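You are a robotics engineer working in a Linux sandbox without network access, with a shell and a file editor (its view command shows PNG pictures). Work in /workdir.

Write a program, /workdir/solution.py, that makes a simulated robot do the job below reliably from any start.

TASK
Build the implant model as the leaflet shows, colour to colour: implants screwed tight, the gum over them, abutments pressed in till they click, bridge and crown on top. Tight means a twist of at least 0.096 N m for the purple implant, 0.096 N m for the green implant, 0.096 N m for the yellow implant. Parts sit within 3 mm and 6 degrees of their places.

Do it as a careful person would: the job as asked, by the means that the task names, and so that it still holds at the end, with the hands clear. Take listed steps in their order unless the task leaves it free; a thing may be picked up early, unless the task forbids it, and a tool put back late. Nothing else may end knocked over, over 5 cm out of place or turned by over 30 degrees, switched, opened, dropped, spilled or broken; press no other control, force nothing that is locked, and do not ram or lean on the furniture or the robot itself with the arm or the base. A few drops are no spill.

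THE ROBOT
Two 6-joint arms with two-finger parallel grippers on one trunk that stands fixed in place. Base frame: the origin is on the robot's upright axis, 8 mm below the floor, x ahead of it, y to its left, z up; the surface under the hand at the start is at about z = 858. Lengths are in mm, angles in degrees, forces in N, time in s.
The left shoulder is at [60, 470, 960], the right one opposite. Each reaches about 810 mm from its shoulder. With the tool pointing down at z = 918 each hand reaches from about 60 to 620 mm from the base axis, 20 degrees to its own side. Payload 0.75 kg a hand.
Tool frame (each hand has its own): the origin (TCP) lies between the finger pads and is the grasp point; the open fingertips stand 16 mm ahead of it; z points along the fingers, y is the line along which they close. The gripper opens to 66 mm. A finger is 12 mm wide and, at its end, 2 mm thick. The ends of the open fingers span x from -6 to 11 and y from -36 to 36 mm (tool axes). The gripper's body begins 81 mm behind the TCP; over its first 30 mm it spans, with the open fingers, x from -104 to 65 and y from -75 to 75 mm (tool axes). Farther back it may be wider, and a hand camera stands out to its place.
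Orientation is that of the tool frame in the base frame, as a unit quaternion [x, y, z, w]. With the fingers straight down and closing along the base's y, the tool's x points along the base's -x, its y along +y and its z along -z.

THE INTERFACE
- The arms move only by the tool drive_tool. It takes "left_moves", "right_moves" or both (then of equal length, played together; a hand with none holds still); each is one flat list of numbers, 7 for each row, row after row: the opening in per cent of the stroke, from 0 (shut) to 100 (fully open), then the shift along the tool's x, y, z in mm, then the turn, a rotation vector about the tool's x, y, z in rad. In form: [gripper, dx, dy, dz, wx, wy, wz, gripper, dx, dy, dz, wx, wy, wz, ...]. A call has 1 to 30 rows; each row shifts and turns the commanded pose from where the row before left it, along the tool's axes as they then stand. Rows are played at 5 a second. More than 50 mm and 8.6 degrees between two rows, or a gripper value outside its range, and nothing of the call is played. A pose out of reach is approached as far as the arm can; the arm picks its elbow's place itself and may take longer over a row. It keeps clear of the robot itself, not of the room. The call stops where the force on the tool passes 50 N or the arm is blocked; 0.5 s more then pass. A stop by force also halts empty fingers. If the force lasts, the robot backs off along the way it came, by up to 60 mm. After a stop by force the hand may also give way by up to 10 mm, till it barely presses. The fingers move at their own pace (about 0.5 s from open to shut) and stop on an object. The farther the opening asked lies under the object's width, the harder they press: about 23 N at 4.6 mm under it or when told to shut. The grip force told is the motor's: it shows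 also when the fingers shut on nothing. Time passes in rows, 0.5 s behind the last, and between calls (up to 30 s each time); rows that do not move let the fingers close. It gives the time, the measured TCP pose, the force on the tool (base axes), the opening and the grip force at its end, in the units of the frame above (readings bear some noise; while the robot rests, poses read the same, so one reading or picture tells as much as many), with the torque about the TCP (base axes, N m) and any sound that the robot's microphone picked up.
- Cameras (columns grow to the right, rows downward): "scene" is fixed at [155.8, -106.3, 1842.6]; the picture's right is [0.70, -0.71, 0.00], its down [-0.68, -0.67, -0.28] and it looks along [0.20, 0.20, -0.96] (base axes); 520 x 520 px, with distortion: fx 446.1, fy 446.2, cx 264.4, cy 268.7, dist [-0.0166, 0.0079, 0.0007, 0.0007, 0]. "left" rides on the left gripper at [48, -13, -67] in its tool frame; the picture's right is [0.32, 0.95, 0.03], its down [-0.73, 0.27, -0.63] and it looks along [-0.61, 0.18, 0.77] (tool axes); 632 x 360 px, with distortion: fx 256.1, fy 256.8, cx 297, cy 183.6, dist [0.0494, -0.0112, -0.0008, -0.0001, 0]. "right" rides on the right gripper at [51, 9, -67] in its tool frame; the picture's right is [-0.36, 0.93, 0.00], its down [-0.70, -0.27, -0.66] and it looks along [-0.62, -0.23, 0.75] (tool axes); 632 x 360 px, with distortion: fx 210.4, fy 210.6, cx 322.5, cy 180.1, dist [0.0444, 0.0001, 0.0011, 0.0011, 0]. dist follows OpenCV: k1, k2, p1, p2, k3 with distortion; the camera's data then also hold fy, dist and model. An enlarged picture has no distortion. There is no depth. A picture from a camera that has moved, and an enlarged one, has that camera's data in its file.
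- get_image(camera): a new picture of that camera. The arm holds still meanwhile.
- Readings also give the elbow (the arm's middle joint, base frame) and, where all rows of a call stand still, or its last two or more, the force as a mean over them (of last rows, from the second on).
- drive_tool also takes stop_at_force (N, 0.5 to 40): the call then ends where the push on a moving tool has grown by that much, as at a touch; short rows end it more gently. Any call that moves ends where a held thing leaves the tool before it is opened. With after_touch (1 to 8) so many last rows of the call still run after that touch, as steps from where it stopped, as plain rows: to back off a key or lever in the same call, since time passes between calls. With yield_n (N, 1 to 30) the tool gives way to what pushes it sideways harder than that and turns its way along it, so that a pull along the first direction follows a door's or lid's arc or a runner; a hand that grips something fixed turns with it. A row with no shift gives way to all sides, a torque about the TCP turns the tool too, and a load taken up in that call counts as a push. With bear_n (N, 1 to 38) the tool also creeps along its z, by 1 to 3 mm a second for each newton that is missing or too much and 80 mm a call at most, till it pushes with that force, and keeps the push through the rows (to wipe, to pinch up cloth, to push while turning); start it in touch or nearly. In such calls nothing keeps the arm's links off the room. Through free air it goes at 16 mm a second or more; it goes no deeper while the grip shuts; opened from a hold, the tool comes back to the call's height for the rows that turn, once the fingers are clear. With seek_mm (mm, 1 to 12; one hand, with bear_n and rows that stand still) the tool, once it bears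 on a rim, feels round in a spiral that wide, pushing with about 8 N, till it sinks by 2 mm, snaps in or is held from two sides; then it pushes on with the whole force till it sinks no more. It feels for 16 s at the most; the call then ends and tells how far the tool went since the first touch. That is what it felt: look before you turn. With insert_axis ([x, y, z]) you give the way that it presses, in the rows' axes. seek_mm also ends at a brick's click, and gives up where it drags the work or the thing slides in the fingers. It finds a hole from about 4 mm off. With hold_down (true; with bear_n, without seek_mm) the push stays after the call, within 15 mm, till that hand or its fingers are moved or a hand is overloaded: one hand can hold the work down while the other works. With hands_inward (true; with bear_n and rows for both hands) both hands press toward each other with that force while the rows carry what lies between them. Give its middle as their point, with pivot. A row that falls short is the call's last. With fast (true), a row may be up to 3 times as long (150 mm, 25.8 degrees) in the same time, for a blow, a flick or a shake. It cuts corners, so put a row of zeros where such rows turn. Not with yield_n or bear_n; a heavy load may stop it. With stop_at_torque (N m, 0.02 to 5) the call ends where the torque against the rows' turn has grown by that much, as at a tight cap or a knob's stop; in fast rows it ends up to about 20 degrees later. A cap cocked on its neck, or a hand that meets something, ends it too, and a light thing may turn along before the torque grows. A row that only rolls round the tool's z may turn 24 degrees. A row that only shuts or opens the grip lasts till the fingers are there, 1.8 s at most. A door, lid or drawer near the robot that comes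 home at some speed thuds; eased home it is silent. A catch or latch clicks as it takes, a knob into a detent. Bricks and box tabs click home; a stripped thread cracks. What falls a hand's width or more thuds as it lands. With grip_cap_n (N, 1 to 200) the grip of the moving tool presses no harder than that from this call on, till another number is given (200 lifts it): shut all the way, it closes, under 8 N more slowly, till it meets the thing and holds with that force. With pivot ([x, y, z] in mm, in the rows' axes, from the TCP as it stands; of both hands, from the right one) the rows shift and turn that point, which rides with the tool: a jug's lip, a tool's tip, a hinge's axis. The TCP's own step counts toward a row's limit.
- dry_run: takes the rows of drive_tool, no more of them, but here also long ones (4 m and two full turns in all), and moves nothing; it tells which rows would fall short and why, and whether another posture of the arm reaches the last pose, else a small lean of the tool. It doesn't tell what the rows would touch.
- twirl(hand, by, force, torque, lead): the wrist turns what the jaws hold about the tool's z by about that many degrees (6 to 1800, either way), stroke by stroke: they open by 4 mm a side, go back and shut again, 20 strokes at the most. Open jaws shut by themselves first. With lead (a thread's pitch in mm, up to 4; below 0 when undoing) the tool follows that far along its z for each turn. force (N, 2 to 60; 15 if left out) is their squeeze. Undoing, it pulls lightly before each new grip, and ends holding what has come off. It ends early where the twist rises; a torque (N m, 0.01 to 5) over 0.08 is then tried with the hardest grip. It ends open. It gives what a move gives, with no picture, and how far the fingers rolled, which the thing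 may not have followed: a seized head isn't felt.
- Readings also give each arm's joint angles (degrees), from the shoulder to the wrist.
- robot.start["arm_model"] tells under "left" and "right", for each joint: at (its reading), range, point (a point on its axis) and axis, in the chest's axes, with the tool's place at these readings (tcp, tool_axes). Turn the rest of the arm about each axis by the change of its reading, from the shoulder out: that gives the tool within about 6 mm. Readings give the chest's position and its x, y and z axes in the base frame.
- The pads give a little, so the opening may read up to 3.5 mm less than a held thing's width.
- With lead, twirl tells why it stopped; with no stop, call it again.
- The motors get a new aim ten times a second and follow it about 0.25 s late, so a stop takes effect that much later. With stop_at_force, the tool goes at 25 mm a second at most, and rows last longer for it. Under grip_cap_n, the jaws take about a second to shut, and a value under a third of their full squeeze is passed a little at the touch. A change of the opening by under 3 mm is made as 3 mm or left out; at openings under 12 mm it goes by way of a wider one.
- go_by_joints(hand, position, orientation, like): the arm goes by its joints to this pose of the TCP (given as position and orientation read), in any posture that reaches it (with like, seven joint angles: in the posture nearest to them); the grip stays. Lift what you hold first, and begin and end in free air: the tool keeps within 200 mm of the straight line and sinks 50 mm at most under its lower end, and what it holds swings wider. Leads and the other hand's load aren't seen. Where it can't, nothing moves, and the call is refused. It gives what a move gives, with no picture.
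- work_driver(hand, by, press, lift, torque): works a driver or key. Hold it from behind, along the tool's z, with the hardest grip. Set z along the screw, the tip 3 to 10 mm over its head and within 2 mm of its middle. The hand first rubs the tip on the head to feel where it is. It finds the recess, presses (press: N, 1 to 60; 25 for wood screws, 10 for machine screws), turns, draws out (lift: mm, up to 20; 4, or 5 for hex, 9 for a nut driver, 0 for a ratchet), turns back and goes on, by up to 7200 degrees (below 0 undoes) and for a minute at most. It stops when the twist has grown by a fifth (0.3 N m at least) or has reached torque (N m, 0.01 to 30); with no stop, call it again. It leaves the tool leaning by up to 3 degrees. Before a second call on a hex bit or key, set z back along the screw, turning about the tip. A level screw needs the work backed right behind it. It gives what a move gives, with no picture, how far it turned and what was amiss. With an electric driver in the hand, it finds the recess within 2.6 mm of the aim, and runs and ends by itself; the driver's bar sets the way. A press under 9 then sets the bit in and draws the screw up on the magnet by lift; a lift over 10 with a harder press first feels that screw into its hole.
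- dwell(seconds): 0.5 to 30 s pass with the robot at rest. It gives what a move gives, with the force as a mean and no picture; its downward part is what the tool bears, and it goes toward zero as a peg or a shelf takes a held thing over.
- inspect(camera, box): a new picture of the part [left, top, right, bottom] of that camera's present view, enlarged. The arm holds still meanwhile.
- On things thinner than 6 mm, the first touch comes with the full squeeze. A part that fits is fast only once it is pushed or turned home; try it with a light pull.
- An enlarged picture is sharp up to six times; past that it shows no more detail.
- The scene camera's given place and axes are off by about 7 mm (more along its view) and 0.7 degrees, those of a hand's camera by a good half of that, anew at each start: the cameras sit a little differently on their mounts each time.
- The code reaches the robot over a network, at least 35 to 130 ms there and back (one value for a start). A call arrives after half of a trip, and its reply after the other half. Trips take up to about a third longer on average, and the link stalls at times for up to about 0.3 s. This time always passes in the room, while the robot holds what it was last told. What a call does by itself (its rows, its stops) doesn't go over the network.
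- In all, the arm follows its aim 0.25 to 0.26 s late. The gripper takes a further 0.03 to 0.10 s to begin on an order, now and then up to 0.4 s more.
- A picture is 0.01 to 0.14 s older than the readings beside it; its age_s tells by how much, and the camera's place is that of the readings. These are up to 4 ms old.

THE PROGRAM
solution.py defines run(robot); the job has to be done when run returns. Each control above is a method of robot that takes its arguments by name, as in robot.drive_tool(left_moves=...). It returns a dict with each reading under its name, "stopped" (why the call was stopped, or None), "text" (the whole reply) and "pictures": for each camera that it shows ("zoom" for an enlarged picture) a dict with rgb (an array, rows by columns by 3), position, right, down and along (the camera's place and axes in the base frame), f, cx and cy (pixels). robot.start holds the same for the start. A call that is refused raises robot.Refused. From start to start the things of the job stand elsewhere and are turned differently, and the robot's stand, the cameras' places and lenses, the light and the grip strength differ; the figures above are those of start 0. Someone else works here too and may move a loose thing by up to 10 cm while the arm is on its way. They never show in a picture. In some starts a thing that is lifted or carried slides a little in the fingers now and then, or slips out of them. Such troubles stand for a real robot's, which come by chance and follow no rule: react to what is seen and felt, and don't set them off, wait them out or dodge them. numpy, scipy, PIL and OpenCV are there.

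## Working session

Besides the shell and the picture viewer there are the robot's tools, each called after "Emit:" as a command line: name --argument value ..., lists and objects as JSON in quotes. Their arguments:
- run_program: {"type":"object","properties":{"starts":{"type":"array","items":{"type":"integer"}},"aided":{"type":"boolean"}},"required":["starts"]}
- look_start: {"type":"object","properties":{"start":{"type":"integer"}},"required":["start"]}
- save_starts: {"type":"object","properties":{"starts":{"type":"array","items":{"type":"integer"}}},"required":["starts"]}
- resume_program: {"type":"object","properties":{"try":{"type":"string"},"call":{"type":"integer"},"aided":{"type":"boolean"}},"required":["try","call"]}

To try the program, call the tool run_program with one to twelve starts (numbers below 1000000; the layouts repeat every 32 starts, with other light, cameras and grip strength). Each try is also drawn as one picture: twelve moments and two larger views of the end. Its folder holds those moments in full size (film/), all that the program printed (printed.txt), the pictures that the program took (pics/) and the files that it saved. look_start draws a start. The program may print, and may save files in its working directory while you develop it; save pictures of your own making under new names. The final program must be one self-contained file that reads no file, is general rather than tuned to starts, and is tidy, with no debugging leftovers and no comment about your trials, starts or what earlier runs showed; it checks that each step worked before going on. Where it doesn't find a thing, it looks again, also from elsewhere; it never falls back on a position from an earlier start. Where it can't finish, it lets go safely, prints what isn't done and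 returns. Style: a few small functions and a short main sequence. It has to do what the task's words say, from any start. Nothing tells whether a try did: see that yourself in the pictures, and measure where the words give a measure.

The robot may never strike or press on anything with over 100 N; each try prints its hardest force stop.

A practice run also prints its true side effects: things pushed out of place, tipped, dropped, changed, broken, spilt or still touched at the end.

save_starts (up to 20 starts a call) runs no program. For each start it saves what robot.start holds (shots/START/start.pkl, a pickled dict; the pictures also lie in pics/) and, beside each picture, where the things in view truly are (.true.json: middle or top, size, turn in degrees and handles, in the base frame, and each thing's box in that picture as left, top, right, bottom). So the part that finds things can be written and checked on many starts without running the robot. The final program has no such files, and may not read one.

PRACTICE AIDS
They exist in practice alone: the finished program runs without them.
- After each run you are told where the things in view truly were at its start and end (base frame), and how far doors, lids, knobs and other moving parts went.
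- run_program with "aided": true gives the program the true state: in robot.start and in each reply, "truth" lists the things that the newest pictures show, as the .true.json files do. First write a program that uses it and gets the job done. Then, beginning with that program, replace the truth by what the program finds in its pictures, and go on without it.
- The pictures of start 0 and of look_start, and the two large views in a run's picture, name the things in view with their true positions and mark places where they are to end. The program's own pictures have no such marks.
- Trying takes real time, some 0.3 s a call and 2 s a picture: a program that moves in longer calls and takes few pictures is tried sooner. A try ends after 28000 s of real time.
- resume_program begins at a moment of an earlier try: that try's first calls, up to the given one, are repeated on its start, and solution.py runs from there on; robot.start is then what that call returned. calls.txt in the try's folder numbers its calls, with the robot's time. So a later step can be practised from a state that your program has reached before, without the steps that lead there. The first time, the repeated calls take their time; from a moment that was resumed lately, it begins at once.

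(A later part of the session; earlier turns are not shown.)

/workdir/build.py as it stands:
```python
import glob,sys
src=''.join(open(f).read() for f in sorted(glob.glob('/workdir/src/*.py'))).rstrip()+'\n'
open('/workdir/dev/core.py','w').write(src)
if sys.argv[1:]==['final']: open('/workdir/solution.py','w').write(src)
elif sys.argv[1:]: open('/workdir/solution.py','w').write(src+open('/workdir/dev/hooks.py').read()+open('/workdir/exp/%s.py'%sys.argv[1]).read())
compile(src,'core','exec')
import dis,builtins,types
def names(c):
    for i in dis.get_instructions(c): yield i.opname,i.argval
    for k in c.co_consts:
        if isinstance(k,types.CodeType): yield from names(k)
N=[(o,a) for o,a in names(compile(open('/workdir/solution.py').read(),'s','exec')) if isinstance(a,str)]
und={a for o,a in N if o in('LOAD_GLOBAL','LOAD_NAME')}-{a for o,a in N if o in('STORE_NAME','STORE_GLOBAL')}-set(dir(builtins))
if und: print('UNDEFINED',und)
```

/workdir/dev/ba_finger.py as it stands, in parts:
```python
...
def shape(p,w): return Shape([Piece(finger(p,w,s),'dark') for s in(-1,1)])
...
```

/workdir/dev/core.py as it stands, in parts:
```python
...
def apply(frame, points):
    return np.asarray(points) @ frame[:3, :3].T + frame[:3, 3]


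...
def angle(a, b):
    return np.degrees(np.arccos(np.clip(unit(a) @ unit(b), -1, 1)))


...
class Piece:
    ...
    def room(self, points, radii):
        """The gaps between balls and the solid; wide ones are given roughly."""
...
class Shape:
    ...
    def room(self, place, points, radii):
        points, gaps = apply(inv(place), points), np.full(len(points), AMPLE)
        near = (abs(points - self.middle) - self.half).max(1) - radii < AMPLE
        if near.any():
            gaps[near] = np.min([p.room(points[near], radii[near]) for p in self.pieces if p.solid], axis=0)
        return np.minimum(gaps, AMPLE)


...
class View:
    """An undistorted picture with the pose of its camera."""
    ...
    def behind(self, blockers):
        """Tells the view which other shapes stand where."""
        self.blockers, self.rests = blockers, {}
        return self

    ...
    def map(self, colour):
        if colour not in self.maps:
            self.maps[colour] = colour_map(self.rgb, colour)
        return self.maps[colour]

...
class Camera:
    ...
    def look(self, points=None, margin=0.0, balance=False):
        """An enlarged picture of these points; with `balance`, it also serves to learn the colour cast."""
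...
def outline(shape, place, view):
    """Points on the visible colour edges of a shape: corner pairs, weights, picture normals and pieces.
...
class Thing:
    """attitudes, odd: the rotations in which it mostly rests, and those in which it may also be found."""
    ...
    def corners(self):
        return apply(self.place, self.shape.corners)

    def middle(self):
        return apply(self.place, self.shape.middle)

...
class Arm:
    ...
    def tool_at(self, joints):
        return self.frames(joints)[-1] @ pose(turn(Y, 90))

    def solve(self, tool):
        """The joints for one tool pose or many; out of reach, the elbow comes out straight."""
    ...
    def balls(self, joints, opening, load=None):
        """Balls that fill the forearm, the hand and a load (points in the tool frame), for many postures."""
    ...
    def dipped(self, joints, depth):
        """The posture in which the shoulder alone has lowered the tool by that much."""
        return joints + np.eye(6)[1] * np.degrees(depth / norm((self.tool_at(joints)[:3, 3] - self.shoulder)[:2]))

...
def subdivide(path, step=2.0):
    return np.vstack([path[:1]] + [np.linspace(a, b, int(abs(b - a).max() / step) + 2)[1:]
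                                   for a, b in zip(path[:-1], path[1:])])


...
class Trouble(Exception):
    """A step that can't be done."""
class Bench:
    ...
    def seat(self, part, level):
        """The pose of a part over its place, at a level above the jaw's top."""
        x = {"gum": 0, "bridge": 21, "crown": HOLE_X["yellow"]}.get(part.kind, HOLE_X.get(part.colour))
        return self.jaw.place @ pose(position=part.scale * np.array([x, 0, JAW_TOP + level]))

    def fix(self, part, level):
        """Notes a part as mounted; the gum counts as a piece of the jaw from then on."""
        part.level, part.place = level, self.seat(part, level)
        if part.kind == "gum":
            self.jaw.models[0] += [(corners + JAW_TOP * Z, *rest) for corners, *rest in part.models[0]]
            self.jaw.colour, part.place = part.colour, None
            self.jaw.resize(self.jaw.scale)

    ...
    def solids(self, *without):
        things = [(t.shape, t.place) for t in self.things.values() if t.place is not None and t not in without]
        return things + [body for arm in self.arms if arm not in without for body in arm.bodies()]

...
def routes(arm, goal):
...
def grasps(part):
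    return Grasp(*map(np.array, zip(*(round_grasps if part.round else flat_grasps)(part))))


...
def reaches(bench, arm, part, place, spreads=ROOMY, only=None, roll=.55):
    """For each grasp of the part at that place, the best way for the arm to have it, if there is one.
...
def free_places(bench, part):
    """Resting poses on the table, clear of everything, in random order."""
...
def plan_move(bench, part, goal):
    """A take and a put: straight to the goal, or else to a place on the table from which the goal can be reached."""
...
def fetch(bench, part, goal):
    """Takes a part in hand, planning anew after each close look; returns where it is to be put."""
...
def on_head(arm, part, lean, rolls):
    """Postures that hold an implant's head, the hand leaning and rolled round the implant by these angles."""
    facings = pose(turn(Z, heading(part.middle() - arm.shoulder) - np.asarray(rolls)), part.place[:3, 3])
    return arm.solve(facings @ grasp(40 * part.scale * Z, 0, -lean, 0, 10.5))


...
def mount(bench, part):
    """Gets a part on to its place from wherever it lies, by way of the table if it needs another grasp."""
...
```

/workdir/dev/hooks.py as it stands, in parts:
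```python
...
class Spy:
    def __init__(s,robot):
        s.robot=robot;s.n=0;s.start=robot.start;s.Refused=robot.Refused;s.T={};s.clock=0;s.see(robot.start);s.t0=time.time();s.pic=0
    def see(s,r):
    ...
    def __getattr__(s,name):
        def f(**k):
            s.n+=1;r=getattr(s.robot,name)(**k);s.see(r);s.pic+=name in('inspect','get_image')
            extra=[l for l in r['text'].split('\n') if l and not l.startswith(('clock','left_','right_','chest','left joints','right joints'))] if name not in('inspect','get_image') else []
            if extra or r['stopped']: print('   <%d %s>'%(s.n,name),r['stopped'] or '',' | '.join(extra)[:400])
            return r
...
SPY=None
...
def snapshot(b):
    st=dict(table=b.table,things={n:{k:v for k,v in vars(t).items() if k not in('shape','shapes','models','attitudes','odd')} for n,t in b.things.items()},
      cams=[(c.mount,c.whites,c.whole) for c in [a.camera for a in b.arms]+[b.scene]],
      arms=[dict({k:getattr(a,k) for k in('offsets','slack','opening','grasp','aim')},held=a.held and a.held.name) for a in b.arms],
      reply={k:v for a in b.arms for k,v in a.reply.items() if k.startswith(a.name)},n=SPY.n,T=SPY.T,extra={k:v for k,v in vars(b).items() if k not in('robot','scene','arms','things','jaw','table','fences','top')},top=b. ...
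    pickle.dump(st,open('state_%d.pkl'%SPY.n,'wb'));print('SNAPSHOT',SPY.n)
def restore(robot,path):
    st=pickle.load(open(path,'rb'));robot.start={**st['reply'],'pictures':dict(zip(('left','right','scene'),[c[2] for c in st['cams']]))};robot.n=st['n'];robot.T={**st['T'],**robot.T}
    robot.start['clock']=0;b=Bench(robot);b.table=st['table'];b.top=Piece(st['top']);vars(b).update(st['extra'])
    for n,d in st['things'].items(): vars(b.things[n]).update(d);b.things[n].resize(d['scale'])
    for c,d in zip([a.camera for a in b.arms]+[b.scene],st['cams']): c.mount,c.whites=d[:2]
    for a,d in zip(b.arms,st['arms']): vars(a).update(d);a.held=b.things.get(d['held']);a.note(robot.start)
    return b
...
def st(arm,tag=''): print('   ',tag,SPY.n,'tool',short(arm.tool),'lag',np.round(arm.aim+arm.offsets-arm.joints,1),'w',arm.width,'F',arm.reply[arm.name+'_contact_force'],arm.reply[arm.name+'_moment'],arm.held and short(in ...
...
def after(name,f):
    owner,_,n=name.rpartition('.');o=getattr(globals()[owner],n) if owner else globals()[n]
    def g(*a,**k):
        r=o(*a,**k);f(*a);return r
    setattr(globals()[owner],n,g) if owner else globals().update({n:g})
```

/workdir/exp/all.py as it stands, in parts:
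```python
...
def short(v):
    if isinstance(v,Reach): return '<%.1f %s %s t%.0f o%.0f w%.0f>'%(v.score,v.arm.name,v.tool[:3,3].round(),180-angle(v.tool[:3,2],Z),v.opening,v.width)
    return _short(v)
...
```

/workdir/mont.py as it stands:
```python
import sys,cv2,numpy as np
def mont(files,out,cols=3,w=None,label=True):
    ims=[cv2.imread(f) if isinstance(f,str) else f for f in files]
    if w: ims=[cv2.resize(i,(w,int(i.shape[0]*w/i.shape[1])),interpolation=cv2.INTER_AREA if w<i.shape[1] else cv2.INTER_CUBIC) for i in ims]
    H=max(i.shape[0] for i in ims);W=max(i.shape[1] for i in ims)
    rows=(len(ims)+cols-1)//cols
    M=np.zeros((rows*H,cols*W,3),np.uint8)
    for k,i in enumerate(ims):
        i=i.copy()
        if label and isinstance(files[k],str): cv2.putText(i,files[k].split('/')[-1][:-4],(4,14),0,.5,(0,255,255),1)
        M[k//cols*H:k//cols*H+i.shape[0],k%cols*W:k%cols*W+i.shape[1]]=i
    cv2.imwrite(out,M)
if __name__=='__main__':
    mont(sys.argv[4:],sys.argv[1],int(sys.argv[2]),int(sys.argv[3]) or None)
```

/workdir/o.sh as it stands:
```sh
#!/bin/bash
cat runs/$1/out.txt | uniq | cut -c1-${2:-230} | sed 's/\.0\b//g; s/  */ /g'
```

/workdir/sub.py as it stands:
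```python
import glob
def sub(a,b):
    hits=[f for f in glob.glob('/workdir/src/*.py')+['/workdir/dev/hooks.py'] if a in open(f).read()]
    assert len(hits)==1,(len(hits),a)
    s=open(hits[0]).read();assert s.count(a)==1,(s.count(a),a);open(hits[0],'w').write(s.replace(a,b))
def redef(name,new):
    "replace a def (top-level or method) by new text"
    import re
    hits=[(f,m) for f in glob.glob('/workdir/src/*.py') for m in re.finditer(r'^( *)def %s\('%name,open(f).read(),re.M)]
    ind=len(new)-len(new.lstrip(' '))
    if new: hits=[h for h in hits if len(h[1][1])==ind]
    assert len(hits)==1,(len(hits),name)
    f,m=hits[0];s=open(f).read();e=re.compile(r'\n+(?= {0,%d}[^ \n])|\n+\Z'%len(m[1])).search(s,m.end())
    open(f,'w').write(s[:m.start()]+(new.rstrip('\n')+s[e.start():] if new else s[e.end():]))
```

View /workdir/tmp/m.png

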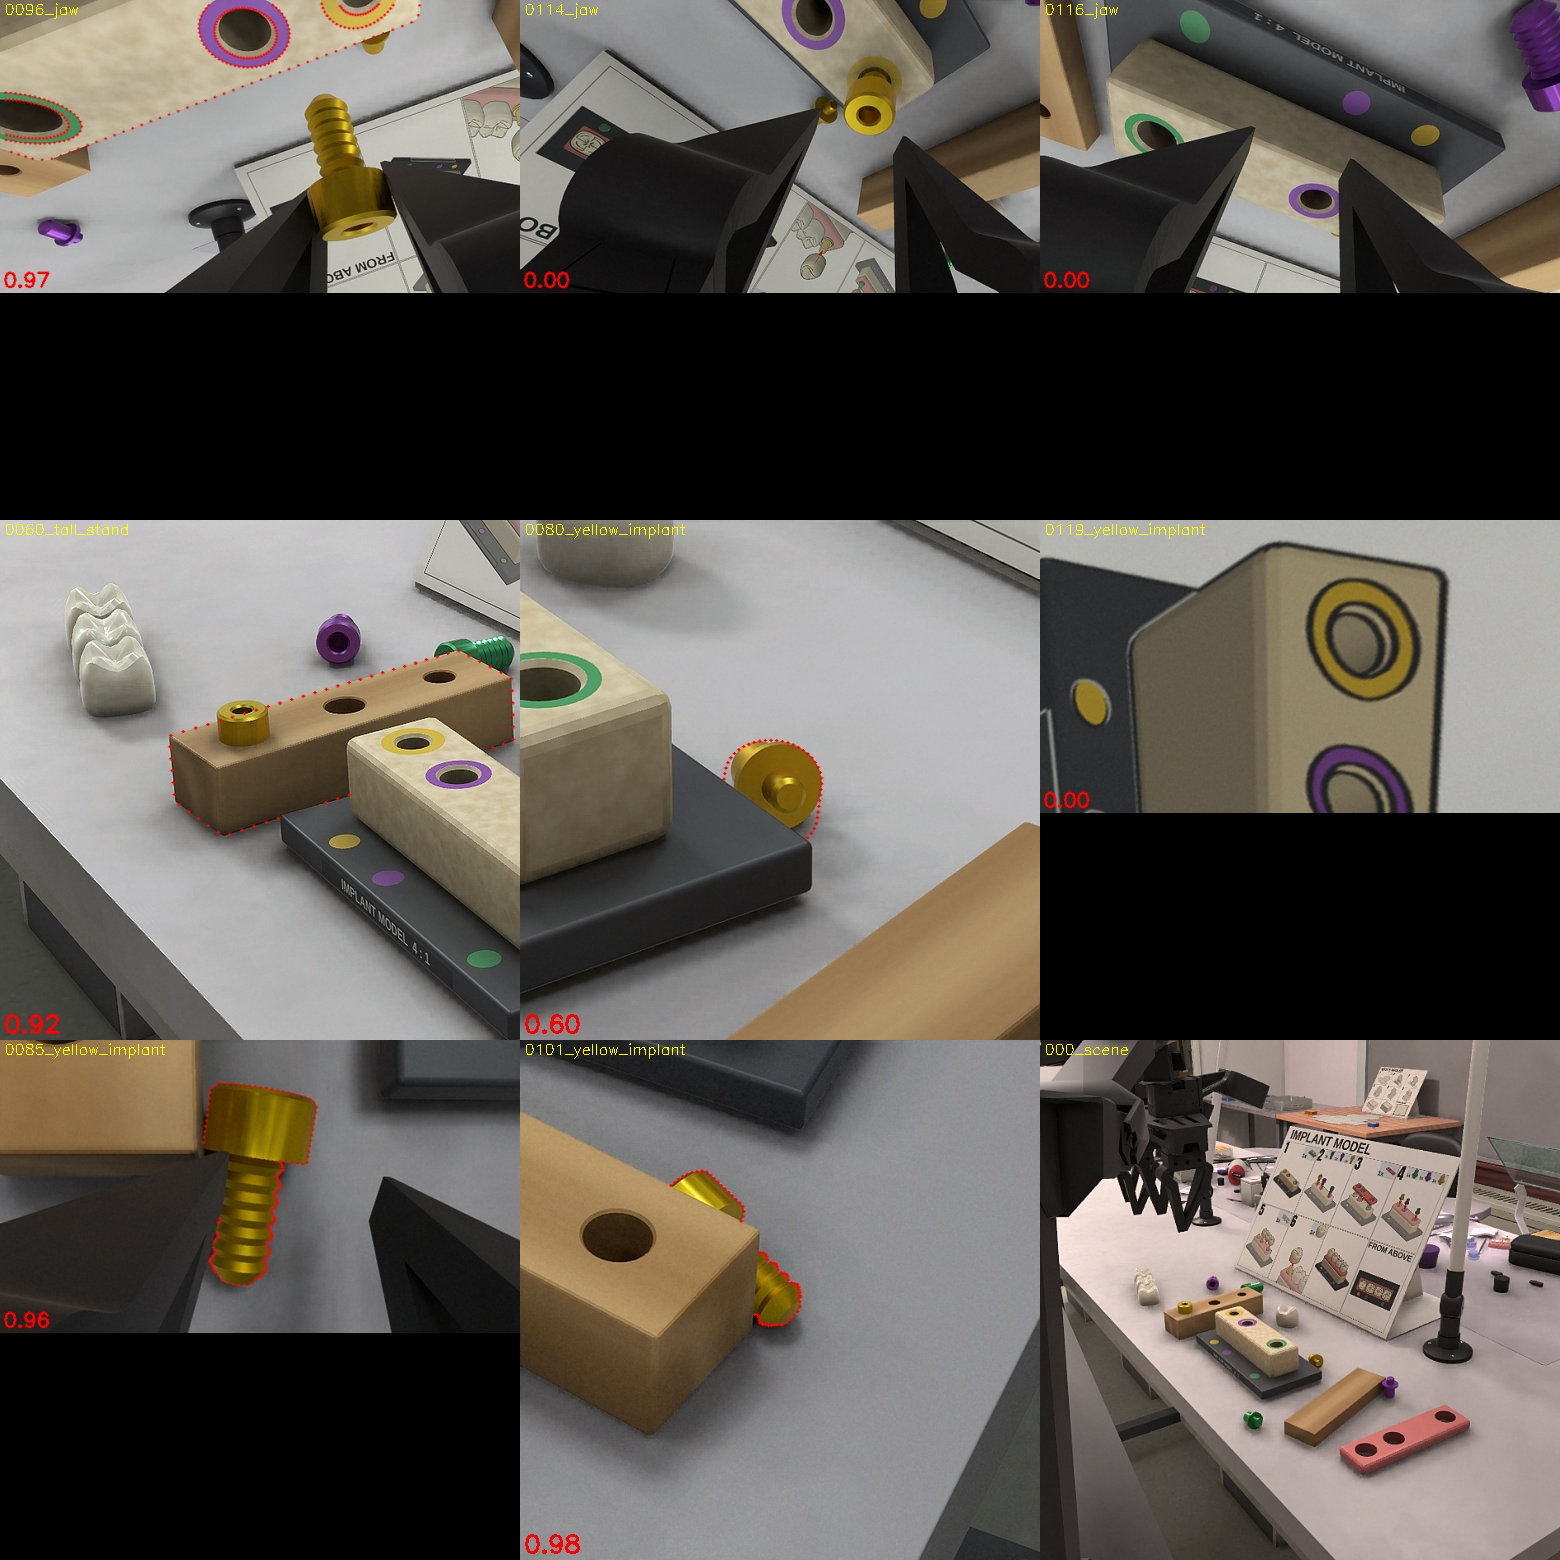

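```bash
cd /workdir && f(){ ./o.sh 024_start$1 200 | grep -v -e SNAPSHOT -e ' V ' -e VERDICT -e stays| sed -n "/mount($2/,\$p" | head -$3; }; echo == 4; f 4 "purple implant" 4; echo == 5; f 5 "purple implant" 16; echo == 8; f 8 "green implant" 6; echo == 11; f 11 "yellow abutment" 30
```

```text
== 4
[271 410s] mount(purple implant)
 = purple implant [514.4 161.9 859.1] t80.7/61 h33.2 | err [-1.5 -0.5 0.3] true [522, 182, 862] 81 -169
 [275] plan [514.4 161.9 859.1] t80.7/61 h33.2 (None None) stage 3.3s
 = purple implant [514.4 161.9 859.1] t80.7/61 h33.2 | err [-1.5 -0.5 0.3] true [522, 182, 862] 81 -169
== 5
[297 432s] mount(purple implant)
 = purple implant [417.1 68.9 862.3] t81.1/154 h131.6 | err [-1.3 0.6 -0.5] true [400, 82, 863] 81 56
 [302] plan [417.1 68.9 862.3] t81.1/154 h131.6 (None None) stage 2.2s
 = purple implant [417.1 68.9 862.3] t81.1/154 h131.6 | err [-1.3 0.6 -0.5] true [400, 82, 863] 81 56
 [305] plan [417.1 68.9 862.3] t81.1/154 h131.6 (None None) stage 2.1s
 = purple implant [417.1 68.9 862.3] t81.1/154 h131.6 | err [-1.3 0.6 -0.5] true [400, 82, 863] 81 56
 [308] plan [417.1 68.9 862.3] t81.1/154 h131.6 (None None) stage 2.2s
 = purple implant [417.1 68.9 862.3] t81.1/154 h131.6 | err [-1.3 0.6 -0.5] true [400, 82, 863] 81 56
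 [311] plan [417.1 68.9 862.3] t81.1/154 h131.6 (None None) stage 2.2s
 = purple implant [417.1 68.9 862.3] t81.1/154 h131.6 | err [-1.3 0.6 -0.5] true [400, 82, 863] 81 56
 [314] plan [417.1 68.9 862.3] t81.1/154 h131.6 (None None) stage 2.1s
 = purple implant [417.1 68.9 862.3] t81.1/154 h131.6 | err [-1.3 0.6 -0.5] true [400, 82, 863] 81 56
 [317] plan [417.1 68.9 862.3] t81.1/154 h131.6 (None None) stage 2.0s
 = purple implant [417.1 68.9 862.3] t81.1/154 h131.6 | err [-1.3 0.6 -0.5] true [400, 82, 863] 81 56
 [320] plan [417.1 68.9 862.3] t81.1/154 h131.6 (None None) stage 2.8s
 = purple implant [417.1 68.9 862.3] t81.1/154 h131.6 | err [-1.3 0.6 -0.5] true [400, 82, 863] 81 56
== 8
== 11
[480 763s] mount(yellow abutment)
 = yellow abutment [ 519.8 -319.4 864.8] t103.1/47 h-132.1 | err [-2. 1.3 -6.4] true [532, -308, 860] 103 150
 [484] plan [ 519.8 -319.4 864.8] t103.1/47 h-132.1 (<-4.5 right [ 537. -301. 869.] t13 o20 w13> <-0.1 right [ 562. -294. 869.] t13 o27 w13>) stage 1.8s
 [486] plan [ 521.3 -321. 862.6] t102.1/47 h-135.3 (<-5.6 right [ 539. -302. 867.] t12 o20 w13> <-0.1 right [ 534. -427. 869.] t13 o27 w13>) stage 1.6s
 [493] grasp [23.4 -0.5 11.1] t91.4/180 h142.5 11.4
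 [493 784s] set_down(yellow abutment <-0.1 right [ 534. -427. 869.] t13 o27 w13>)
 = yellow abutment [ 524.2 -406.8 862.2] t102.4/-51 h120.3 | err [-2.4 -0.5 -9. ] true [536, -414, 860] 103 51
 [502] plan [ 524.2 -406.8 862.2] t102.4/-51 h120.3 (<-3.5 right [ 528. -411. 868.] t3 o34 w20> <-3 right [ 496. -402. 871.] t2 o34 w20>) stage 2.1s
 [504] plan [ 524.9 -405.5 862.4] t103.9/-52 h117.4 (<-3.4 right [ 529. -410. 868.] t1 o34 w20> <-3 right [ 521. -412. 871.] t2 o34 w20>) stage 1.8s
 [513] grasp [-4.1 -0.4 4.1] t75.4/-1 h-168.1 18.7
 [513 824s] set_down(yellow abutment <-3 right [ 521. -412. 871.] t2 o34 w20>)
 = yellow abutment [ 516.2 -406.7 862.5] t103.1/-51 h116.1 | err [-1.3 0.7 -8.7] true [527, -415, 860] 103 52
 [521] plan [ 516.2 -406.7 862.5] t103.1/-51 h116.1 (<-3.2 right [ 520. -411. 868.] t2 o34 w20> <-3 right [ 496. -402. 871.] t2 o34 w20>) stage 1.9s
 [523] plan [ 515.7 -406.6 862.5] t104/-51 h115.5 (<-3.4 right [ 519. -411. 868.] t1 o34 w20> <-3 right [ 521. -412. 871.] t2 o34 w20>) stage 1.9s
 [531] grasp [-5. -0.4 4.9] t75.4/-0 h-163.9 18.7
 [531 854s] set_down(yellow abutment <-3 right [ 521. -412. 871.] t2 o34 w20>)
 = yellow abutment [ 516. -407. 862.7] t103.1/-51 h111.8 | err [-1.6 0.5 -8.6] true [527, -415, 860] 103 52
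 [539] plan [ 516. -407. 862.7] t103.1/-51 h111.8 (<-3.1 right [ 520. -411. 868.] t2 o34 w20> <-3 right [ 496. -402. 871.] t2 o34 w20>) stage 2.3s
 [541] plan [ 516. -407.6 862.5] t103.9/-51 h109.2 (<-3.4 right [ 520. -412. 868.] t1 o34 w20> <-3 right [ 521. -412. 871.] t2 o34 w20>) stage 2.1s
 [546] grasp [-5.6 -0.5 4. ] t74.7/0 h-158.4 18.7
 [546 881s] set_down(yellow abutment <-3 right [ 521. -412. 871.] t2 o34 w20>)
 = yellow abutment [ 516.8 -404.7 862.7] t102.9/-50 h103.8 | err [-1.7 0.8 -8.5] true [528, -413, 860] 103 52
 [554] plan [ 516.8 -404.7 862.7] t102.9/-50 h103.8 (<-3 right [ 521. -409. 868.] t2 o34 w20> <-3 right [ 521. -412. 871.] t2 o34 w20>) stage 2.1s
 [556] plan [ 516.8 -404.6 862.4] t104/-51 h103 (<-3.4 right [ 521. -409. 868.] t1 o34 w20> <-3 right [ 521. -412. 871.] t2 o34 w20>) stage 2.0s
 [563] grasp [-5.9 -0.3 3.9] t74/-1 h-153.8 18.7
 [563 910s] set_down(yellow abutment <-3 right [ 521. -412. 871.] t2 o34 w20>)
 = yellow abutment [ 517.7 -406.6 862.6] t103.2/-51 h98.8 | err [-1.9 0.8 -8.7] true [529, -415, 860] 103 52
 [571] plan [ 517.7 -406.6 862.6] t103.2/-51 h98.8 (<-3.2 right [ 521. -411. 868.] t2 o34 w20> <-3 right [ 496. -402. 871.] t2 o34 w20>) stage 2.3s
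 [573] plan [ 517.6 -406.7 862.1] t104/-51 h100.4 (<-3.8 right [ 521. -411. 868.] t1 o34 w20> <-3 right [ 521. -412. 871.] t2 o34 w20>) stage 2.1s
 [578] grasp [-6.7 -0.5 4.8] t74.9/0 h-151 18.7
```

```bash
cd /workdir && ./o.sh 024_start8 200 | grep -v -e SNAPSHOT -e ' V ' -e VERDICT -e stays| sed -n "/mount(yellow impl/,\$p" | head -50; ./o.sh 024_start7 | head -14; ls runs/024_start5/fits | tail -8;  ls runs/024_start4/fits | grep purple_imp
```

```text
[76 92s] mount(yellow implant)
 = yellow implant [445.3 -76.1 848.2] t78.5/-159 h-141.4 | err [ 0.3 0.6 -0.3] true [425, -80, 852] 79 9
 [79] plan [445.3 -76.1 848.2] t78.5/-159 h-141.4 (<-0.7 right [410. -89. 862.] t41 o38 w24> <-2.1 right [486. -30. 925.] t38 o32 w24>) GOAL 1.4s
 [81] plan [445.3 -75.8 848.7] t78.8/-159 h-141.9 (<-0.7 right [410. -89. 863.] t41 o38 w24> <-2.1 right [486. -30. 925.] t38 o32 w24>) GOAL 1.5s
 [87] grasp [-19.5 0.2 34.8] t143.6/-1 h-3.1 22.8
 [87 110s] insert(yellow implant <-2.1 right [486. -30. 925.] t38 o32 w24>)
 [90] grasp [-19.8 0.1 34.7] t143.3/-1 h-3.2 22.8
 [97 128s] press(right yellow implant) -> True
 pressed 97 tool [487.2 -29.4 922.8] t144.2/31 h29.8 lag [-0.1 1. 0.8 0.2 1.5 -0.3] w 22.8 F [8.9, 12.3, 12.2] [0.15, -0.21, 0.05] [ 0.3 -0.8 -17. ] t1.1/119 h117.1
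 insert -> True
[100 132s] tighten(yellow implant)
 [100 132s] longest_stroke(yellow implant) -> (right 25 -60 60)
 tighten -> True
 tw 10 0 -2 -1 -1 2 -2 0 -4 -2 -1 -5 3 -2 -3 10 11 6 2 10 9 18 18 16 38 level -30
[306 452s] mount(purple implant)
 = purple implant [408.8 255.3 849.5] t80.8/-85 h-92.6 | err [ 3.9 0.1 -0.1] true [406, 238, 852] 81 157
 [310] plan [408.8 255.3 849.5] t80.8/-85 h-92.6 (<-0.3 left [413. 214. 860.] t13 o38 w24> <-3.4 left [496. -63. 928.] t68 o32 w24>) GOAL 1.6s
 [312] plan [409.1 257. 848.7] t81.7/-85 h-93.6 (<-0.8 left [413. 216. 859.] t14 o38 w24> <-3.4 left [496. -63. 928.] t68 o32 w24>) GOAL 1.7s
 [319] grasp [38.4 -0.6 19.3] t113.2/178 h-178.3 23
 [319 472s] insert(purple implant <-3.4 left [496. -63. 928.] t68 o32 w24>)
 [321] grasp [37.9 0.9 19. ] t111.8/-179 h-178 22.9
 [333 491s] press(left purple implant) -> True
 pressed 333 tool [495.5 -63.5 925. ] t112.1/-88 h96.9 lag [-0.1 1.1 0.6 0.9 -0.2 -0. ] w 22.8 F [6.5, -3.4, 12.7] [-0.05, 0.05, -0.21] [ -0.9 -0.2 -16.3] t0.7/58 h-3.7
 insert -> True
[336 495s] tighten(purple implant)
 [336 495s] longest_stroke(purple implant) -> (right 20 -76 76)
 <418 drive_tool> stopped in row 2 (right hand): the held thing left the tool; the commanded pose is now the measured one stopped in row 2 (right hand): the held thing left the tool; the commanded p
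 tighten -> False
 tw -1 1 3 5 4 -3 9 14 5 2 3 3 0 0 5 8 level -26.255555555555574
 = jaw [498.1 -89. 843.4] t0.2/62 h-83.9 | err [0. 0. 0.] true [497, -84, 870] 0 -83
[425 643s] tighten(purple implant)
 [425 643s] longest_stroke(purple implant) -> (right 15 -72 72)
 <529 drive_tool> right hand out of reach, approached as far as the arm can: row 1 (row 1: the arm is stretched; short by 10 mm and 1 degrees)
 tighten RAISED Refused('row 1 steps farther than a row can; nothing moved')
Stopped: row 1 steps farther than a row can; nothing moved. Not done: purple implant, green implant, gum, yellow abutment, purple abutment, green abutment, bridge, crown.
Traceback (most recent call last):
 File "solution.py", line 1567, in run
 try: _run(robot)
 ~~~~^^^^^^^
 File "solution.py", line 1434, in run
 park(bench)
 ~~~~^^^^^^^
 File "solution.py", line 832, in park
 if abs(arm.joints - arm.parked).max() > 8 and not travel(bench, arm, arm.parked):
 ~~~~~~^^^^^^^^^^^^^^^^^^^^^^^^
 File "solution.py", line 1523, in f
 r=o(*a,**k)
 File "solution.py", line 827, in travel
 return best is not None and arm.follow(best, .7 if arm.held else 1)
 ~~~~~~~~~~^^^^^^^^^^^^^^^^^^^^^^^^^^^^^
[66 89s] search(second lamp scene ()) -> False
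scale 0.939967491053239
 = jaw [411.5 -49.7 852.7] t0/0 h-94 | err [0. 0. 0.] true [413, -46, 879] 0 -93
 = leaflet [677.4 61.7 854.1] t0.6/81 h-96.2 | err [ 3.7 -5.3 -0.4] true [676, 72, 982] 0 -95
 = gum [ 401.4 -298.3 853. ] t0.2/172 h-2.3 | err [-2.1 0.4 0.6] true [405, -295, 859] 0 -2
 = bridge [491.1 191.7 852.8] t0.3/-72 h-0.3 | err [ 0.7 0.2 -0. ] true [492, 195, 868] 0 1
 = crown [432.3 316.5 852.7] t0.1/-27 h-163.4 | err [1.8 1.1 0.1] true [432, 319, 868] 0 17
 = tall stand [446.8 136.3 875.5] t90.2/-97 h-7.2 | err [ 1.2 -0.8 -0. ] true [445, 124, 875] 90 -168
 = low stand [ 403.2 -193.3 853. ] t0.6/97 h-1.8 | err [-1.3 0.4 -0.1] true [406, -190, 862] 0 -91
 = first lamp [ 644.1 -202.2 852.9] t0.3/82 h129.6
 = second lamp None
 = yellow implant [530.2 -47.2 858.1] t78.5/-114 h-82.7 | err [ 0.3 -2. -0.2] true [523, -60, 862] 79 147
 = yellow abutment [467. 15.7 865.2] t102.6/-4 h176.7 | err [ 0.3 -0.5 0.7] true [482, 19, 861] 103 127
 = purple implant [322.3 14. 859.3] t80.8/64 h110.3 | err [0.8 1. 0.1] true [332, 35, 862] 81 -147
0151_jaw.jpg
0164_jaw.jpg
0177_jaw.jpg
0190_jaw.jpg
0217_jaw.jpg
0248_jaw.jpg
0277_jaw.jpg
0302_purple_implant.jpg
0073_purple_implant.jpg
0074_purple_implant.jpg
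```

```bash
cd /workdir && cat > dev/off.py <<'EOF'
"offline: restore a snapshot.  usage: from off import *; b=load('024_start7',79)"
import glob,re
src=open('/workdir/dev/core.py').read()+open('/workdir/dev/hooks.py').read()
exec(src,globals())
Thing.fit=_fit
class Fake: T={}
def load(run,n=None):
    fs=sorted(glob.glob('/workdir/runs/%s/state_*.pkl'%run),key=lambda f:int(re.findall(r'(\d+)\.pkl',f)[0]))
    f=fs[-1] if n is None else [f for f in fs if int(re.findall(r'(\d+)\.pkl',f)[0])<=n][-1] if n>0 else fs[0]
    grasps.cache_clear()
    return restore(Fake(),f)
EOF
cd dev && python - <<'EOF'
from off import *
b=load('024_start7')
a=b.arms[0];p=b.things['yellow implant']
print(a.camera.mount)
a.joints=a.dipped(on_head(a,p,10,-76),-24);a.tool=a.tool_at(a.joints);a.width=34
eye=(a.tool@a.camera.mount)[:3,3]
for i,(s,pl) in enumerate(b.solids(b.jaw)): print(i,s.room(pl,eye[None],np.zeros(1)),end=' ')
import json
print(json.load(open(sorted(glob.glob('../runs/024_start7/pics/*zoom*.json'))[-5])))
v=View(a.camera.whole,a.tool@a.camera.mount,1)
for i,x in enumerate(b.solids(b.jaw)): print(i,len(outline(b.jaw.shape,b.jaw.place,v.behind([x]))[0]),end='; ')
EOF
```

```text
[[  0.3  -0.7  -0.6  57.4]
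 [  0.9   0.3   0.2 -15.9]
 [  0.1  -0.7   0.8 -78.3]
 [  0.    0.    0.    1. ]]
0 [25.] 1 [25.] 2 [25.] 3 [25.] 4 [25.] 5 [25.] 6 [25.] 7 [25.] 8 [25.] 9 [25.] 10 [25.] 11 [25.] 12 [25.] 13 [-2.3] 14 [25.] 15 [25.] 16 [25.] {'position': [161.6, 679.4, 1507.0], 'right': [-0.9403, -0.3405, 0.0], 'down': [-0.2126, 0.5871, -0.7811], 'along': [0.2659, -0.7345, -0.6244], 'f': 675.1, 'cx': 301.5, 'cy': 204.7, 'age_s': 0.044}
0 247; 1 247; 2 247; 3 247; 4 247; 5 247; 6 247; 7 197; 8 247; 9 247; 10 247; 11 247; 12 247; 13 0; 14 247; 15 247; 16 247; 
```

```bash
cd /workdir/dev && python - <<'EOF'
from off import *
import pickle
for s in range(22):
    try: st_=pickle.load(open(f'../shots/{s}/start.pkl','rb'))
    except Exception as e: print(s,e);continue
    r=Fake();r.start=st_
    b=Bench(r)
    print(s,[ (a.camera.mount[:3,3].round(), round(a.camera.whole['f']),a.camera.whole['rgb'].shape[:2]) for a in b.arms],b.scene.mount[:3,3].round())
EOF
ls ../shots/3 ../shots/3/pics
```

```text
0 [(array([ 48., -13., -66.]), 256, (360, 632)), (array([ 50.,  10., -67.]), 210, (360, 632))] [ 156. -106. 1843.]
1 [(array([ 45., -15., -66.]), 217, (360, 632)), (array([ 50.,   9., -67.]), 240, (360, 632))] [  67.  -32. 1963.]
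2 [(array([ 50., -16., -68.]), 204, (360, 632)), (array([ 52.,  12., -69.]), 217, (360, 632))] [ 129.   42. 1933.]
3 [(array([ 51., -14., -67.]), 210, (360, 632)), (array([ 47.,  14., -70.]), 215, (360, 632))] [  73. -769. 1313.]
4 [(array([ 54., -13., -66.]), 236, (360, 632)), (array([ 45.,  17., -68.]), 203, (360, 632))] [ -67.  -72. 2215.]
5 [(array([ 53.,  -8., -67.]), 210, (360, 632)), (array([ 46.,  12., -68.]), 259, (360, 632))] [   5.  341. 2168.]
6 [(array([ 46., -17., -69.]), 232, (360, 632)), (array([ 52.,  19., -67.]), 249, (360, 632))] [ 169.  -60. 1910.]
7 [(array([ 56., -18., -72.]), 248, (360, 632)), (array([ 47.,  18., -68.]), 231, (360, 632))] [ 162.  679. 1507.]
8 [(array([ 55., -11., -67.]), 235, (360, 632)), (array([ 50.,   8., -71.]), 209, (360, 632))] [ 301. -319. 1860.]
9 [(array([ 46., -13., -66.]), 213, (360, 632)), (array([ 51.,  20., -69.]), 232, (360, 632))] [ 314.  733. 1476.]
10 [(array([ 48., -14., -69.]), 258, (360, 632)), (array([ 50.,  14., -66.]), 254, (360, 632))] [ -23.  321. 2169.]
11 [(array([ 55., -21., -70.]), 235, (360, 632)), (array([ 52.,  11., -67.]), 228, (360, 632))] [ 297.  739. 1698.]
12 [(array([ 49., -10., -69.]), 246, (360, 632)), (array([ 51.,  20., -70.]), 257, (360, 632))] [ -82.  106. 2287.]
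13 [(array([ 55., -15., -69.]), 246, (360, 632)), (array([ 56.,  10., -68.]), 204, (360, 632))] [ 216.   71. 1899.]
14 [(array([ 55., -16., -69.]), 242, (360, 632)), (array([ 48.,  16., -68.]), 226, (360, 632))] [  22.  408. 2129.]
15 [(array([ 45., -14., -66.]), 250, (360, 632)), (array([ 50.,  18., -69.]), 228, (360, 632))] [  31.  369. 2170.]
16 [(array([ 55., -12., -66.]), 201, (360, 632)), (array([ 51.,  15., -69.]), 217, (360, 632))] [ -82. -462. 1700.]
17 [(array([ 50., -13., -66.]), 246, (360, 632)), (array([ 49.,  19., -67.]), 238, (360, 632))] [  78.  -79. 1928.]
18 [(array([ 50., -18., -67.]), 250, (360, 632)), (array([ 52.,  18., -71.]), 213, (360, 632))] [-233. -931. 2265.]
19 [(array([ 51., -12., -71.]), 250, (360, 632)), (array([ 47.,  13., -67.]), 236, (360, 632))] [  93.  725. 1470.]
20 [(array([ 46.,  -9., -66.]), 236, (360, 632)), (array([ 53.,  11., -67.]), 213, (360, 632))] [   1.  370. 2197.]
21 [(array([ 51., -18., -70.]), 249, (360, 632)), (array([ 56.,  11., -69.]), 207, (360, 632))] [ 190.   63. 1889.]
../shots/3:
pics
start.pkl

../shots/3/pics:
000_left.json
000_left.png
000_right.json
000_right.png
000_scene.json
000_scene.png
```

```bash
cd /workdir && ls runs/024_start9/pics | grep -E '^0(8[5-9]|9)' | grep png | tr '\n' ' '; sed -n 84,100p runs/024_start9/calls.txt | cut -c1-150; python mont.py tmp/m.png 3 480 runs/024_start4/fits/0074_purple_implant.jpg runs/024_start5/fits/0302_purple_implant.jpg runs/024_start9/fits/0100_tall_stand.jpg
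```

```text
085_zoom.png 086_zoom.png 087_zoom.png 089_zoom.png 090_zoom.png 091_zoom.png 092_zoom.png 093_zoom.png 094_zoom.png 095_zoom.png 096_zoom.png 097_zoom.png 098_zoom.png 84 115.5 s drive_tool
85 115.6 s inspect
86 119.5 s drive_tool
87 121.5 s drive_tool
88 122.8 s drive_tool
89 124.0 s drive_tool
90 125.3 s drive_tool
91 126.5 s drive_tool
92 127.8 s drive_tool
93 129.2 s drive_tool
94 130.4 s drive_tool
95 132.5 s drive_tool
96 136.1 s drive_tool
97 136.3 s inspect
98 136.4 s inspect
99 136.6 s inspect
100 136.9 s inspect
```

View /workdir/tmp/m.png

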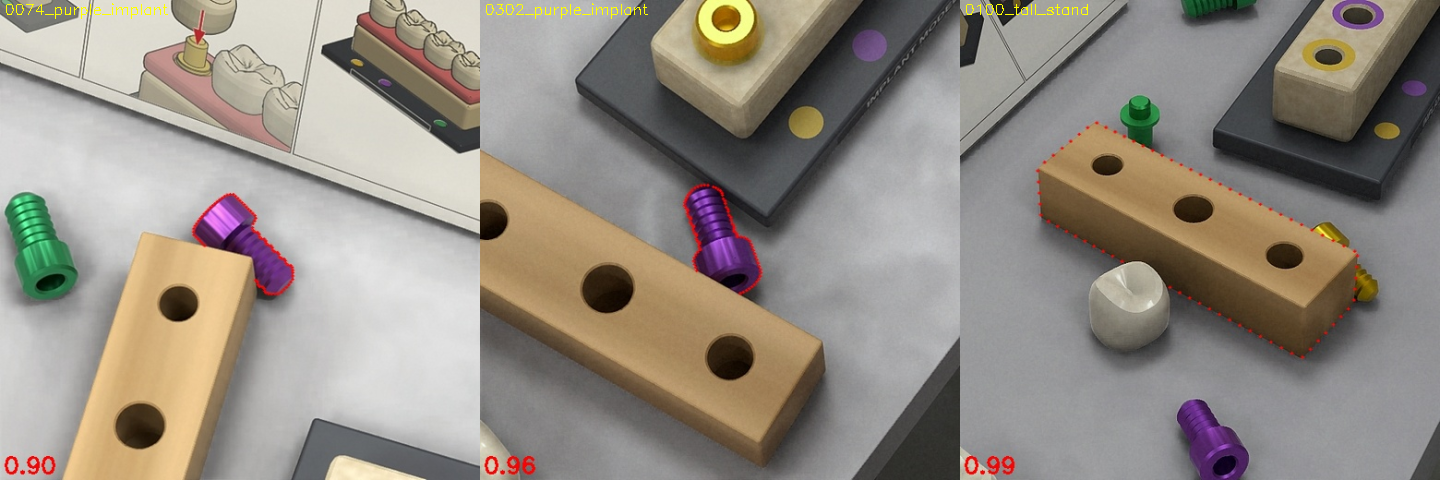

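```bash
cd /workdir && cat >> dev/off.py <<'EOF'
def topview(b,extra=(),name='/workdir/tmp/top.png',k=1.0):
    im=np.full((int(560*k),int(1200*k),3),255,np.uint8)
    P=lambda p:np.int32(np.c_[(650-p[:,1])*k,(780-p[:,0])*k])
    C=dict(yellow=(0,200,230),purple=(200,0,160),green=(0,160,0),pink=(150,150,255),wood=(80,140,190),ivory=(190,190,190),dark=(40,40,40),bone=(170,210,220),paper=(230,230,230))
    cv2.polylines(im,[cv2.convexHull(P(b.top.corners))],True,(255,200,200))
    for t in b.things.values():
        if t.place is not None:
            for p in sorted(t.shape.pieces,key=lambda p:p.middle[2]):
                h=cv2.convexHull(P(apply(t.place,p.corners)))
                if p.colour in C: cv2.fillConvexPoly(im,h,C[p.colour])
                cv2.polylines(im,[h],True,(0,0,0))
    for p in P(np.reshape(extra,(-1,3))): cv2.circle(im,tuple(map(int,p)),2,(0,0,255),-1)
    cv2.imwrite(name,im)
EOF
cd dev && python - <<'EOF'
from off import *
b=load('024_start11',484);p=b.things['yellow abutment'];goal=b.seat(p,5)
for a in b.arms:
    puts=reaches(b,a,p,goal,[(4,0)],roll=.1);print(a.name,len(puts),sorted({(round(180-angle(r.tool[:3,2],Z)),round(r.width),round(r.score)) for r in puts.values()}))
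pl=list(itertools.islice(free_places(b,p),400));print(len(pl))
topview(b,[x[:3,3] for x in pl])
b=load('024_start1',219);p=b.things['purple implant'];goal=b.seat(p,-14)
take,put=plan_move(b,p,goal);a=put.arm;b.fix(p,-19.5)
a.joints=a.dipped(a.solve(put.tool),-38);a.tool=a.tool_at(a.joints);a.width=31;print(a.joints,short(put.tool))
for route in routes(a,a.parked):
    q=subdivide(np.array([a.joints,*route]));th,tb=b.room(a,q,31);i=th.argmin();print(th[0],th.min().round(),i,len(q),q[i],tb.min().round())
    pts,r=a.balls(q[i:i+1],31)
    print('    ',[(t.name,t.shape.room(t.place,pts[0],r).min().round()) for t in b.things.values() if t.place is not None and t.shape.room(t.place,pts[0],r).min()<18])
EOF
```

```text
left 42 [(30, 13, -5), (30, 13, -4), (30, 20, -10), (30, 20, -9), (37, 13, -5), (37, 13, -4), (37, 20, -10), (37, 20, -9), (45, 13, -5), (45, 13, -4), (45, 20, -11), (45, 20, -9), (52, 13, -5), (52, 13, -4), (52, 20, -11), (52, 20, -10), (60, 13, -5), (60, 13, -4), (60, 20, -11), (60, 20, -10), (67, 13, -5), (67, 13, -4), (67, 20, -12), (67, 20, -10), (75, 13, -5), (75, 20, -12), (75, 20, -11), (82, 13, -6), (82, 20, -12), (82, 20, -11)]
right 63 [(0, 13, -3), (0, 20, -10), (0, 20, -9), (7, 13, -3), (7, 20, -10), (7, 20, -9), (15, 13, -4), (15, 13, -3), (15, 20, -10), (15, 20, -9), (22, 13, -4), (22, 20, -10), (22, 20, -9), (30, 13, -5), (30, 13, -4), (30, 20, -10), (30, 20, -9), (37, 13, -5), (37, 13, -4), (37, 20, -10), (37, 20, -9), (45, 13, -5), (45, 13, -4), (45, 20, -11), (45, 20, -9), (52, 13, -5), (52, 13, -4), (52, 20, -11), (52, 20, -10), (60, 13, -5), (60, 13, -4), (60, 20, -11), (60, 20, -10), (67, 13, -5), (67, 13, -4), (67, 20, -12), (67, 20, -10), (75, 13, -5), (75, 20, -12), (75, 20, -11), (82, 13, -6), (82, 20, -12), (82, 20, -11)]
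400
[-79.2  53.8  40.2  60.5  69.6  93.4] [ 340.2 -127.2  934.7] t120.2/-9 h-8.4
25.0 -6.0 13 48 [-80.8  35.6  56.7  43.7  75.8  67.5] 67.0
     []
25.0 -7.0 12 49 [-80.6  35.9  55.1  45.3  75.2  70. ] 67.0
     []
25.0 -8.0 12 53 [-80.4  37.1  52.9  47.6  74.3  73.5] 67.0
     []
25.0 -10.0 23 49 [-82.   16.8  68.8  31.5  80.3  48.6] 67.0
     []
25.0 -13.0 24 56 [-81.8  17.7  66.9  33.4  79.6  51.6] 67.0
     []
25.0 -14.0 20 49 [-81.6  17.8  65.1  35.3  78.9  54.5] 67.0
     []
25.0 -12.0 21 61 [-81.3  18.7  61.8  38.6  77.7  59.6] 67.0
     []
25.0 -11.0 18 51 [-81.2  19.2  60.9  39.5  77.3  61. ] 67.0
     []
25.0 -1.0 20 70 [-80.8  18.1  56.7  43.7  75.8  67.5] 67.0
     []
25.0 0.0 8 100 [-79.2  39.7  46.2  60.5  69.6  93.4] 67.0
     []
25.0 3.0 9 97 [-79.2  38.4  52.1  60.5  69.6  93.4] 67.0
     []
25.0 -0.0 7 112 [-79.2  41.5  43.7  60.5  69.6  93.4] 67.0
     []
25.0 0.0 8 111 [-79.2  39.5  47.9  60.5  69.6  93.4] 67.0
     []
25.0 -0.0 7 107 [-79.2  41.4  41.5  60.5  69.6  93.4] 67.0
     []
25.0 -0.0 7 112 [-79.2  41.7  42.2  60.5  69.6  93.4] 67.0
     []
25.0 -0.0 7 119 [-79.2  41.4  41.1  60.5  69.6  93.4] 67.0
     []
25.0 -0.0 7 114 [-79.2  41.4  41.8  60.5  69.6  93.4] 67.0
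     []
```

View /workdir/tmp/top.png

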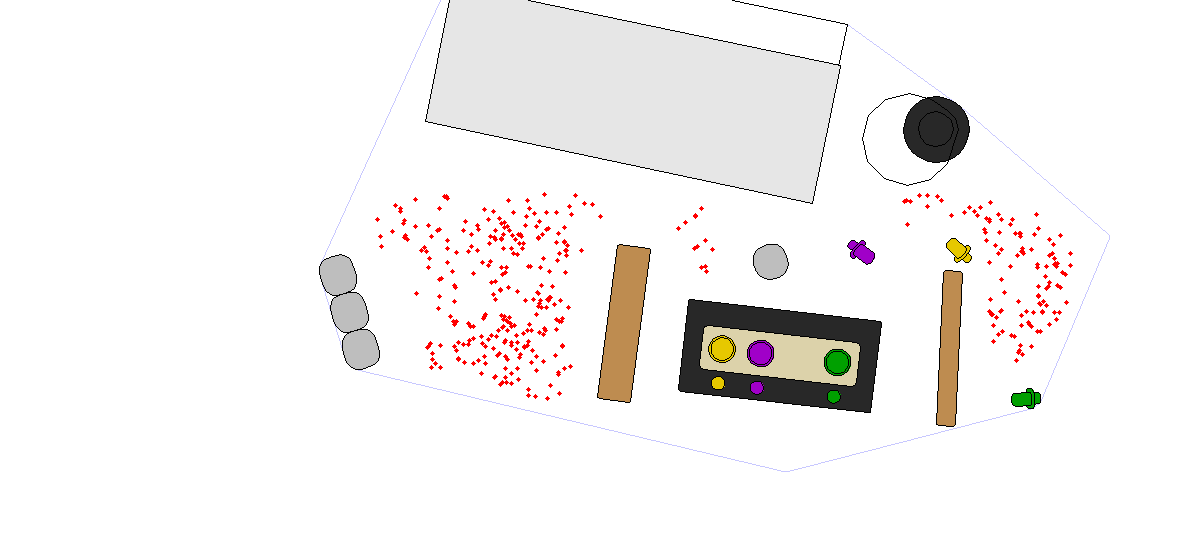

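```bash
cd /workdir && python - <<'EOF'
from sub import *
sub("""            if extra or r['stopped']:""","""            h=k.get('hand') or ('left' if 'left_moves' in k else 'right' if 'right_moves' in k else None)
            if h: print(s.n,sys._getframe(2).f_code.co_name,sys._getframe(3).f_code.co_name,h[0],r[h+'_position'],np.delete(r[h+'_joint angles'],2),r[h+'_gripper_width'],'F',r[h+'_contact_force'],r[h+'_moment'],file=s.log)
            if extra or r['stopped']:""")
sub("s.t0=time.time();s.pic=0","s.t0=time.time();s.pic=0;s.log=open('moves.txt','w',buffering=1)")
sub("' | '.join(extra)[:400])","'' if r['stopped'] else ' | '.join(extra)[:200])")
EOF
ls runs/024_start9/*.pkl | head -30 | tr '\n' ' '; ls runs/024_start8/*.pkl
cat exp/all.py > exp/t.py; cat >> exp/t.py <<'EOF'
RESUME='/workdir/runs/024_start9/state_83.pkl'
def mount(b,p):
    after('Arm.play',lambda a,*x:(st(a),b.scene.look(p.corners(),90),print('    T',*[(r['centre'],r['tilt'],r['yaw']) for n in('implant stand','yellow implant') for r in [SPY.T[n]]])))
    fetch(b,p,b.seat(p,-14));raise Trouble('end')
EOF
python build.py t
```

```text
runs/024_start9/state_102.pkl runs/024_start9/state_106.pkl runs/024_start9/state_110.pkl runs/024_start9/state_114.pkl runs/024_start9/state_118.pkl runs/024_start9/state_122.pkl runs/024_start9/state_126.pkl runs/024_start9/state_130.pkl runs/024_start9/state_134.pkl runs/024_start9/state_138.pkl runs/024_start9/state_142.pkl runs/024_start9/state_83.pkl runs/024_start8/state_310.pkl
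runs/024_start8/state_425.pkl
runs/024_start8/state_79.pkl
```

Emit:
resume_program --try "024_start9" --call 83 --aided true

```text
start 9: the program ran to its end; ended at 137 s after 28 calls; force stops 0; side effects: none; picture: runs/025_start9/film.png
truly, at the start (base frame, mm): gum mask middle [376.0, -290.0, 855.0], turned -8.0 degrees; single crown middle [501.0, 162.0, 863.0], turned 143.0 degrees; dental bridge middle [506.0, 310.0, 863.0], turned 151.0 degrees; purple implant middle [446.0, 226.0, 858.0], turned -121.0 degrees; green implant middle [525.0, -96.0, 858.0], turned 73.0 degrees; yellow implant middle [387.0, 83.0, 857.0], turned 112.0 degrees; green abutment middle [535.0, 32.0, 862.0], turned 146.0 degrees; yellow abutment middle [346.0, -100.0, 862.0], turned -85.0 degrees; purple abutment middle [317.0, -282.0, 860.0], turned 88.0 degrees; abutment stand middle [412.0, -224.0, 871.0], turned -137.0 degrees; jawbone model middle [429.0, -60.0, 875.0], turned -101.0 degrees; implant stand middle [476.0, 99.0, 865.0], turned -101.0 degrees; end lamp lower arm middle [678.0, -223.0, 1125.0], turned to 0.0 degrees (shut -30.0, open 30.0); end lamp swivel middle [644.0, -238.0, 893.0], turned to 0.0 degrees (shut -70.0, open 70.0)
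truly, at the end (base frame, mm): gum mask middle [376.0, -290.0, 855.0], turned -8.0 degrees; single crown middle [501.0, 162.0, 863.0], turned 143.0 degrees; dental bridge middle [506.0, 310.0, 863.0], turned 151.0 degrees; purple implant middle [446.0, 226.0, 858.0], turned -121.0 degrees; green implant middle [525.0, -96.0, 858.0], turned 73.0 degrees; yellow implant middle [405.0, 103.0, 857.0], turned -155.0 degrees; green abutment middle [535.0, 32.0, 862.0], turned 146.0 degrees; yellow abutment middle [346.0, -100.0, 862.0], turned -85.0 degrees; purple abutment middle [317.0, -282.0, 860.0], turned 88.0 degrees; abutment stand middle [412.0, -224.0, 871.0], turned -137.0 degrees; jawbone model middle [429.0, -60.0, 875.0], turned -101.0 degrees
truly, parts that move: end lamp lower arm turns from -30 (shut) to 30 (open) degrees: 0 at the start, 0 to 0 on the way, 0 at the end; end lamp swivel turns from -70 (shut) to 70 (open) degrees: 0 at the start, 0 to 0 on the way, 0 at the end
VERDICT ['gum', 'bridge', 'crown', 'yellow implant', 'yellow abutment', 'purple implant', 'purple abutment', 'green implant', 'green abutment']
```

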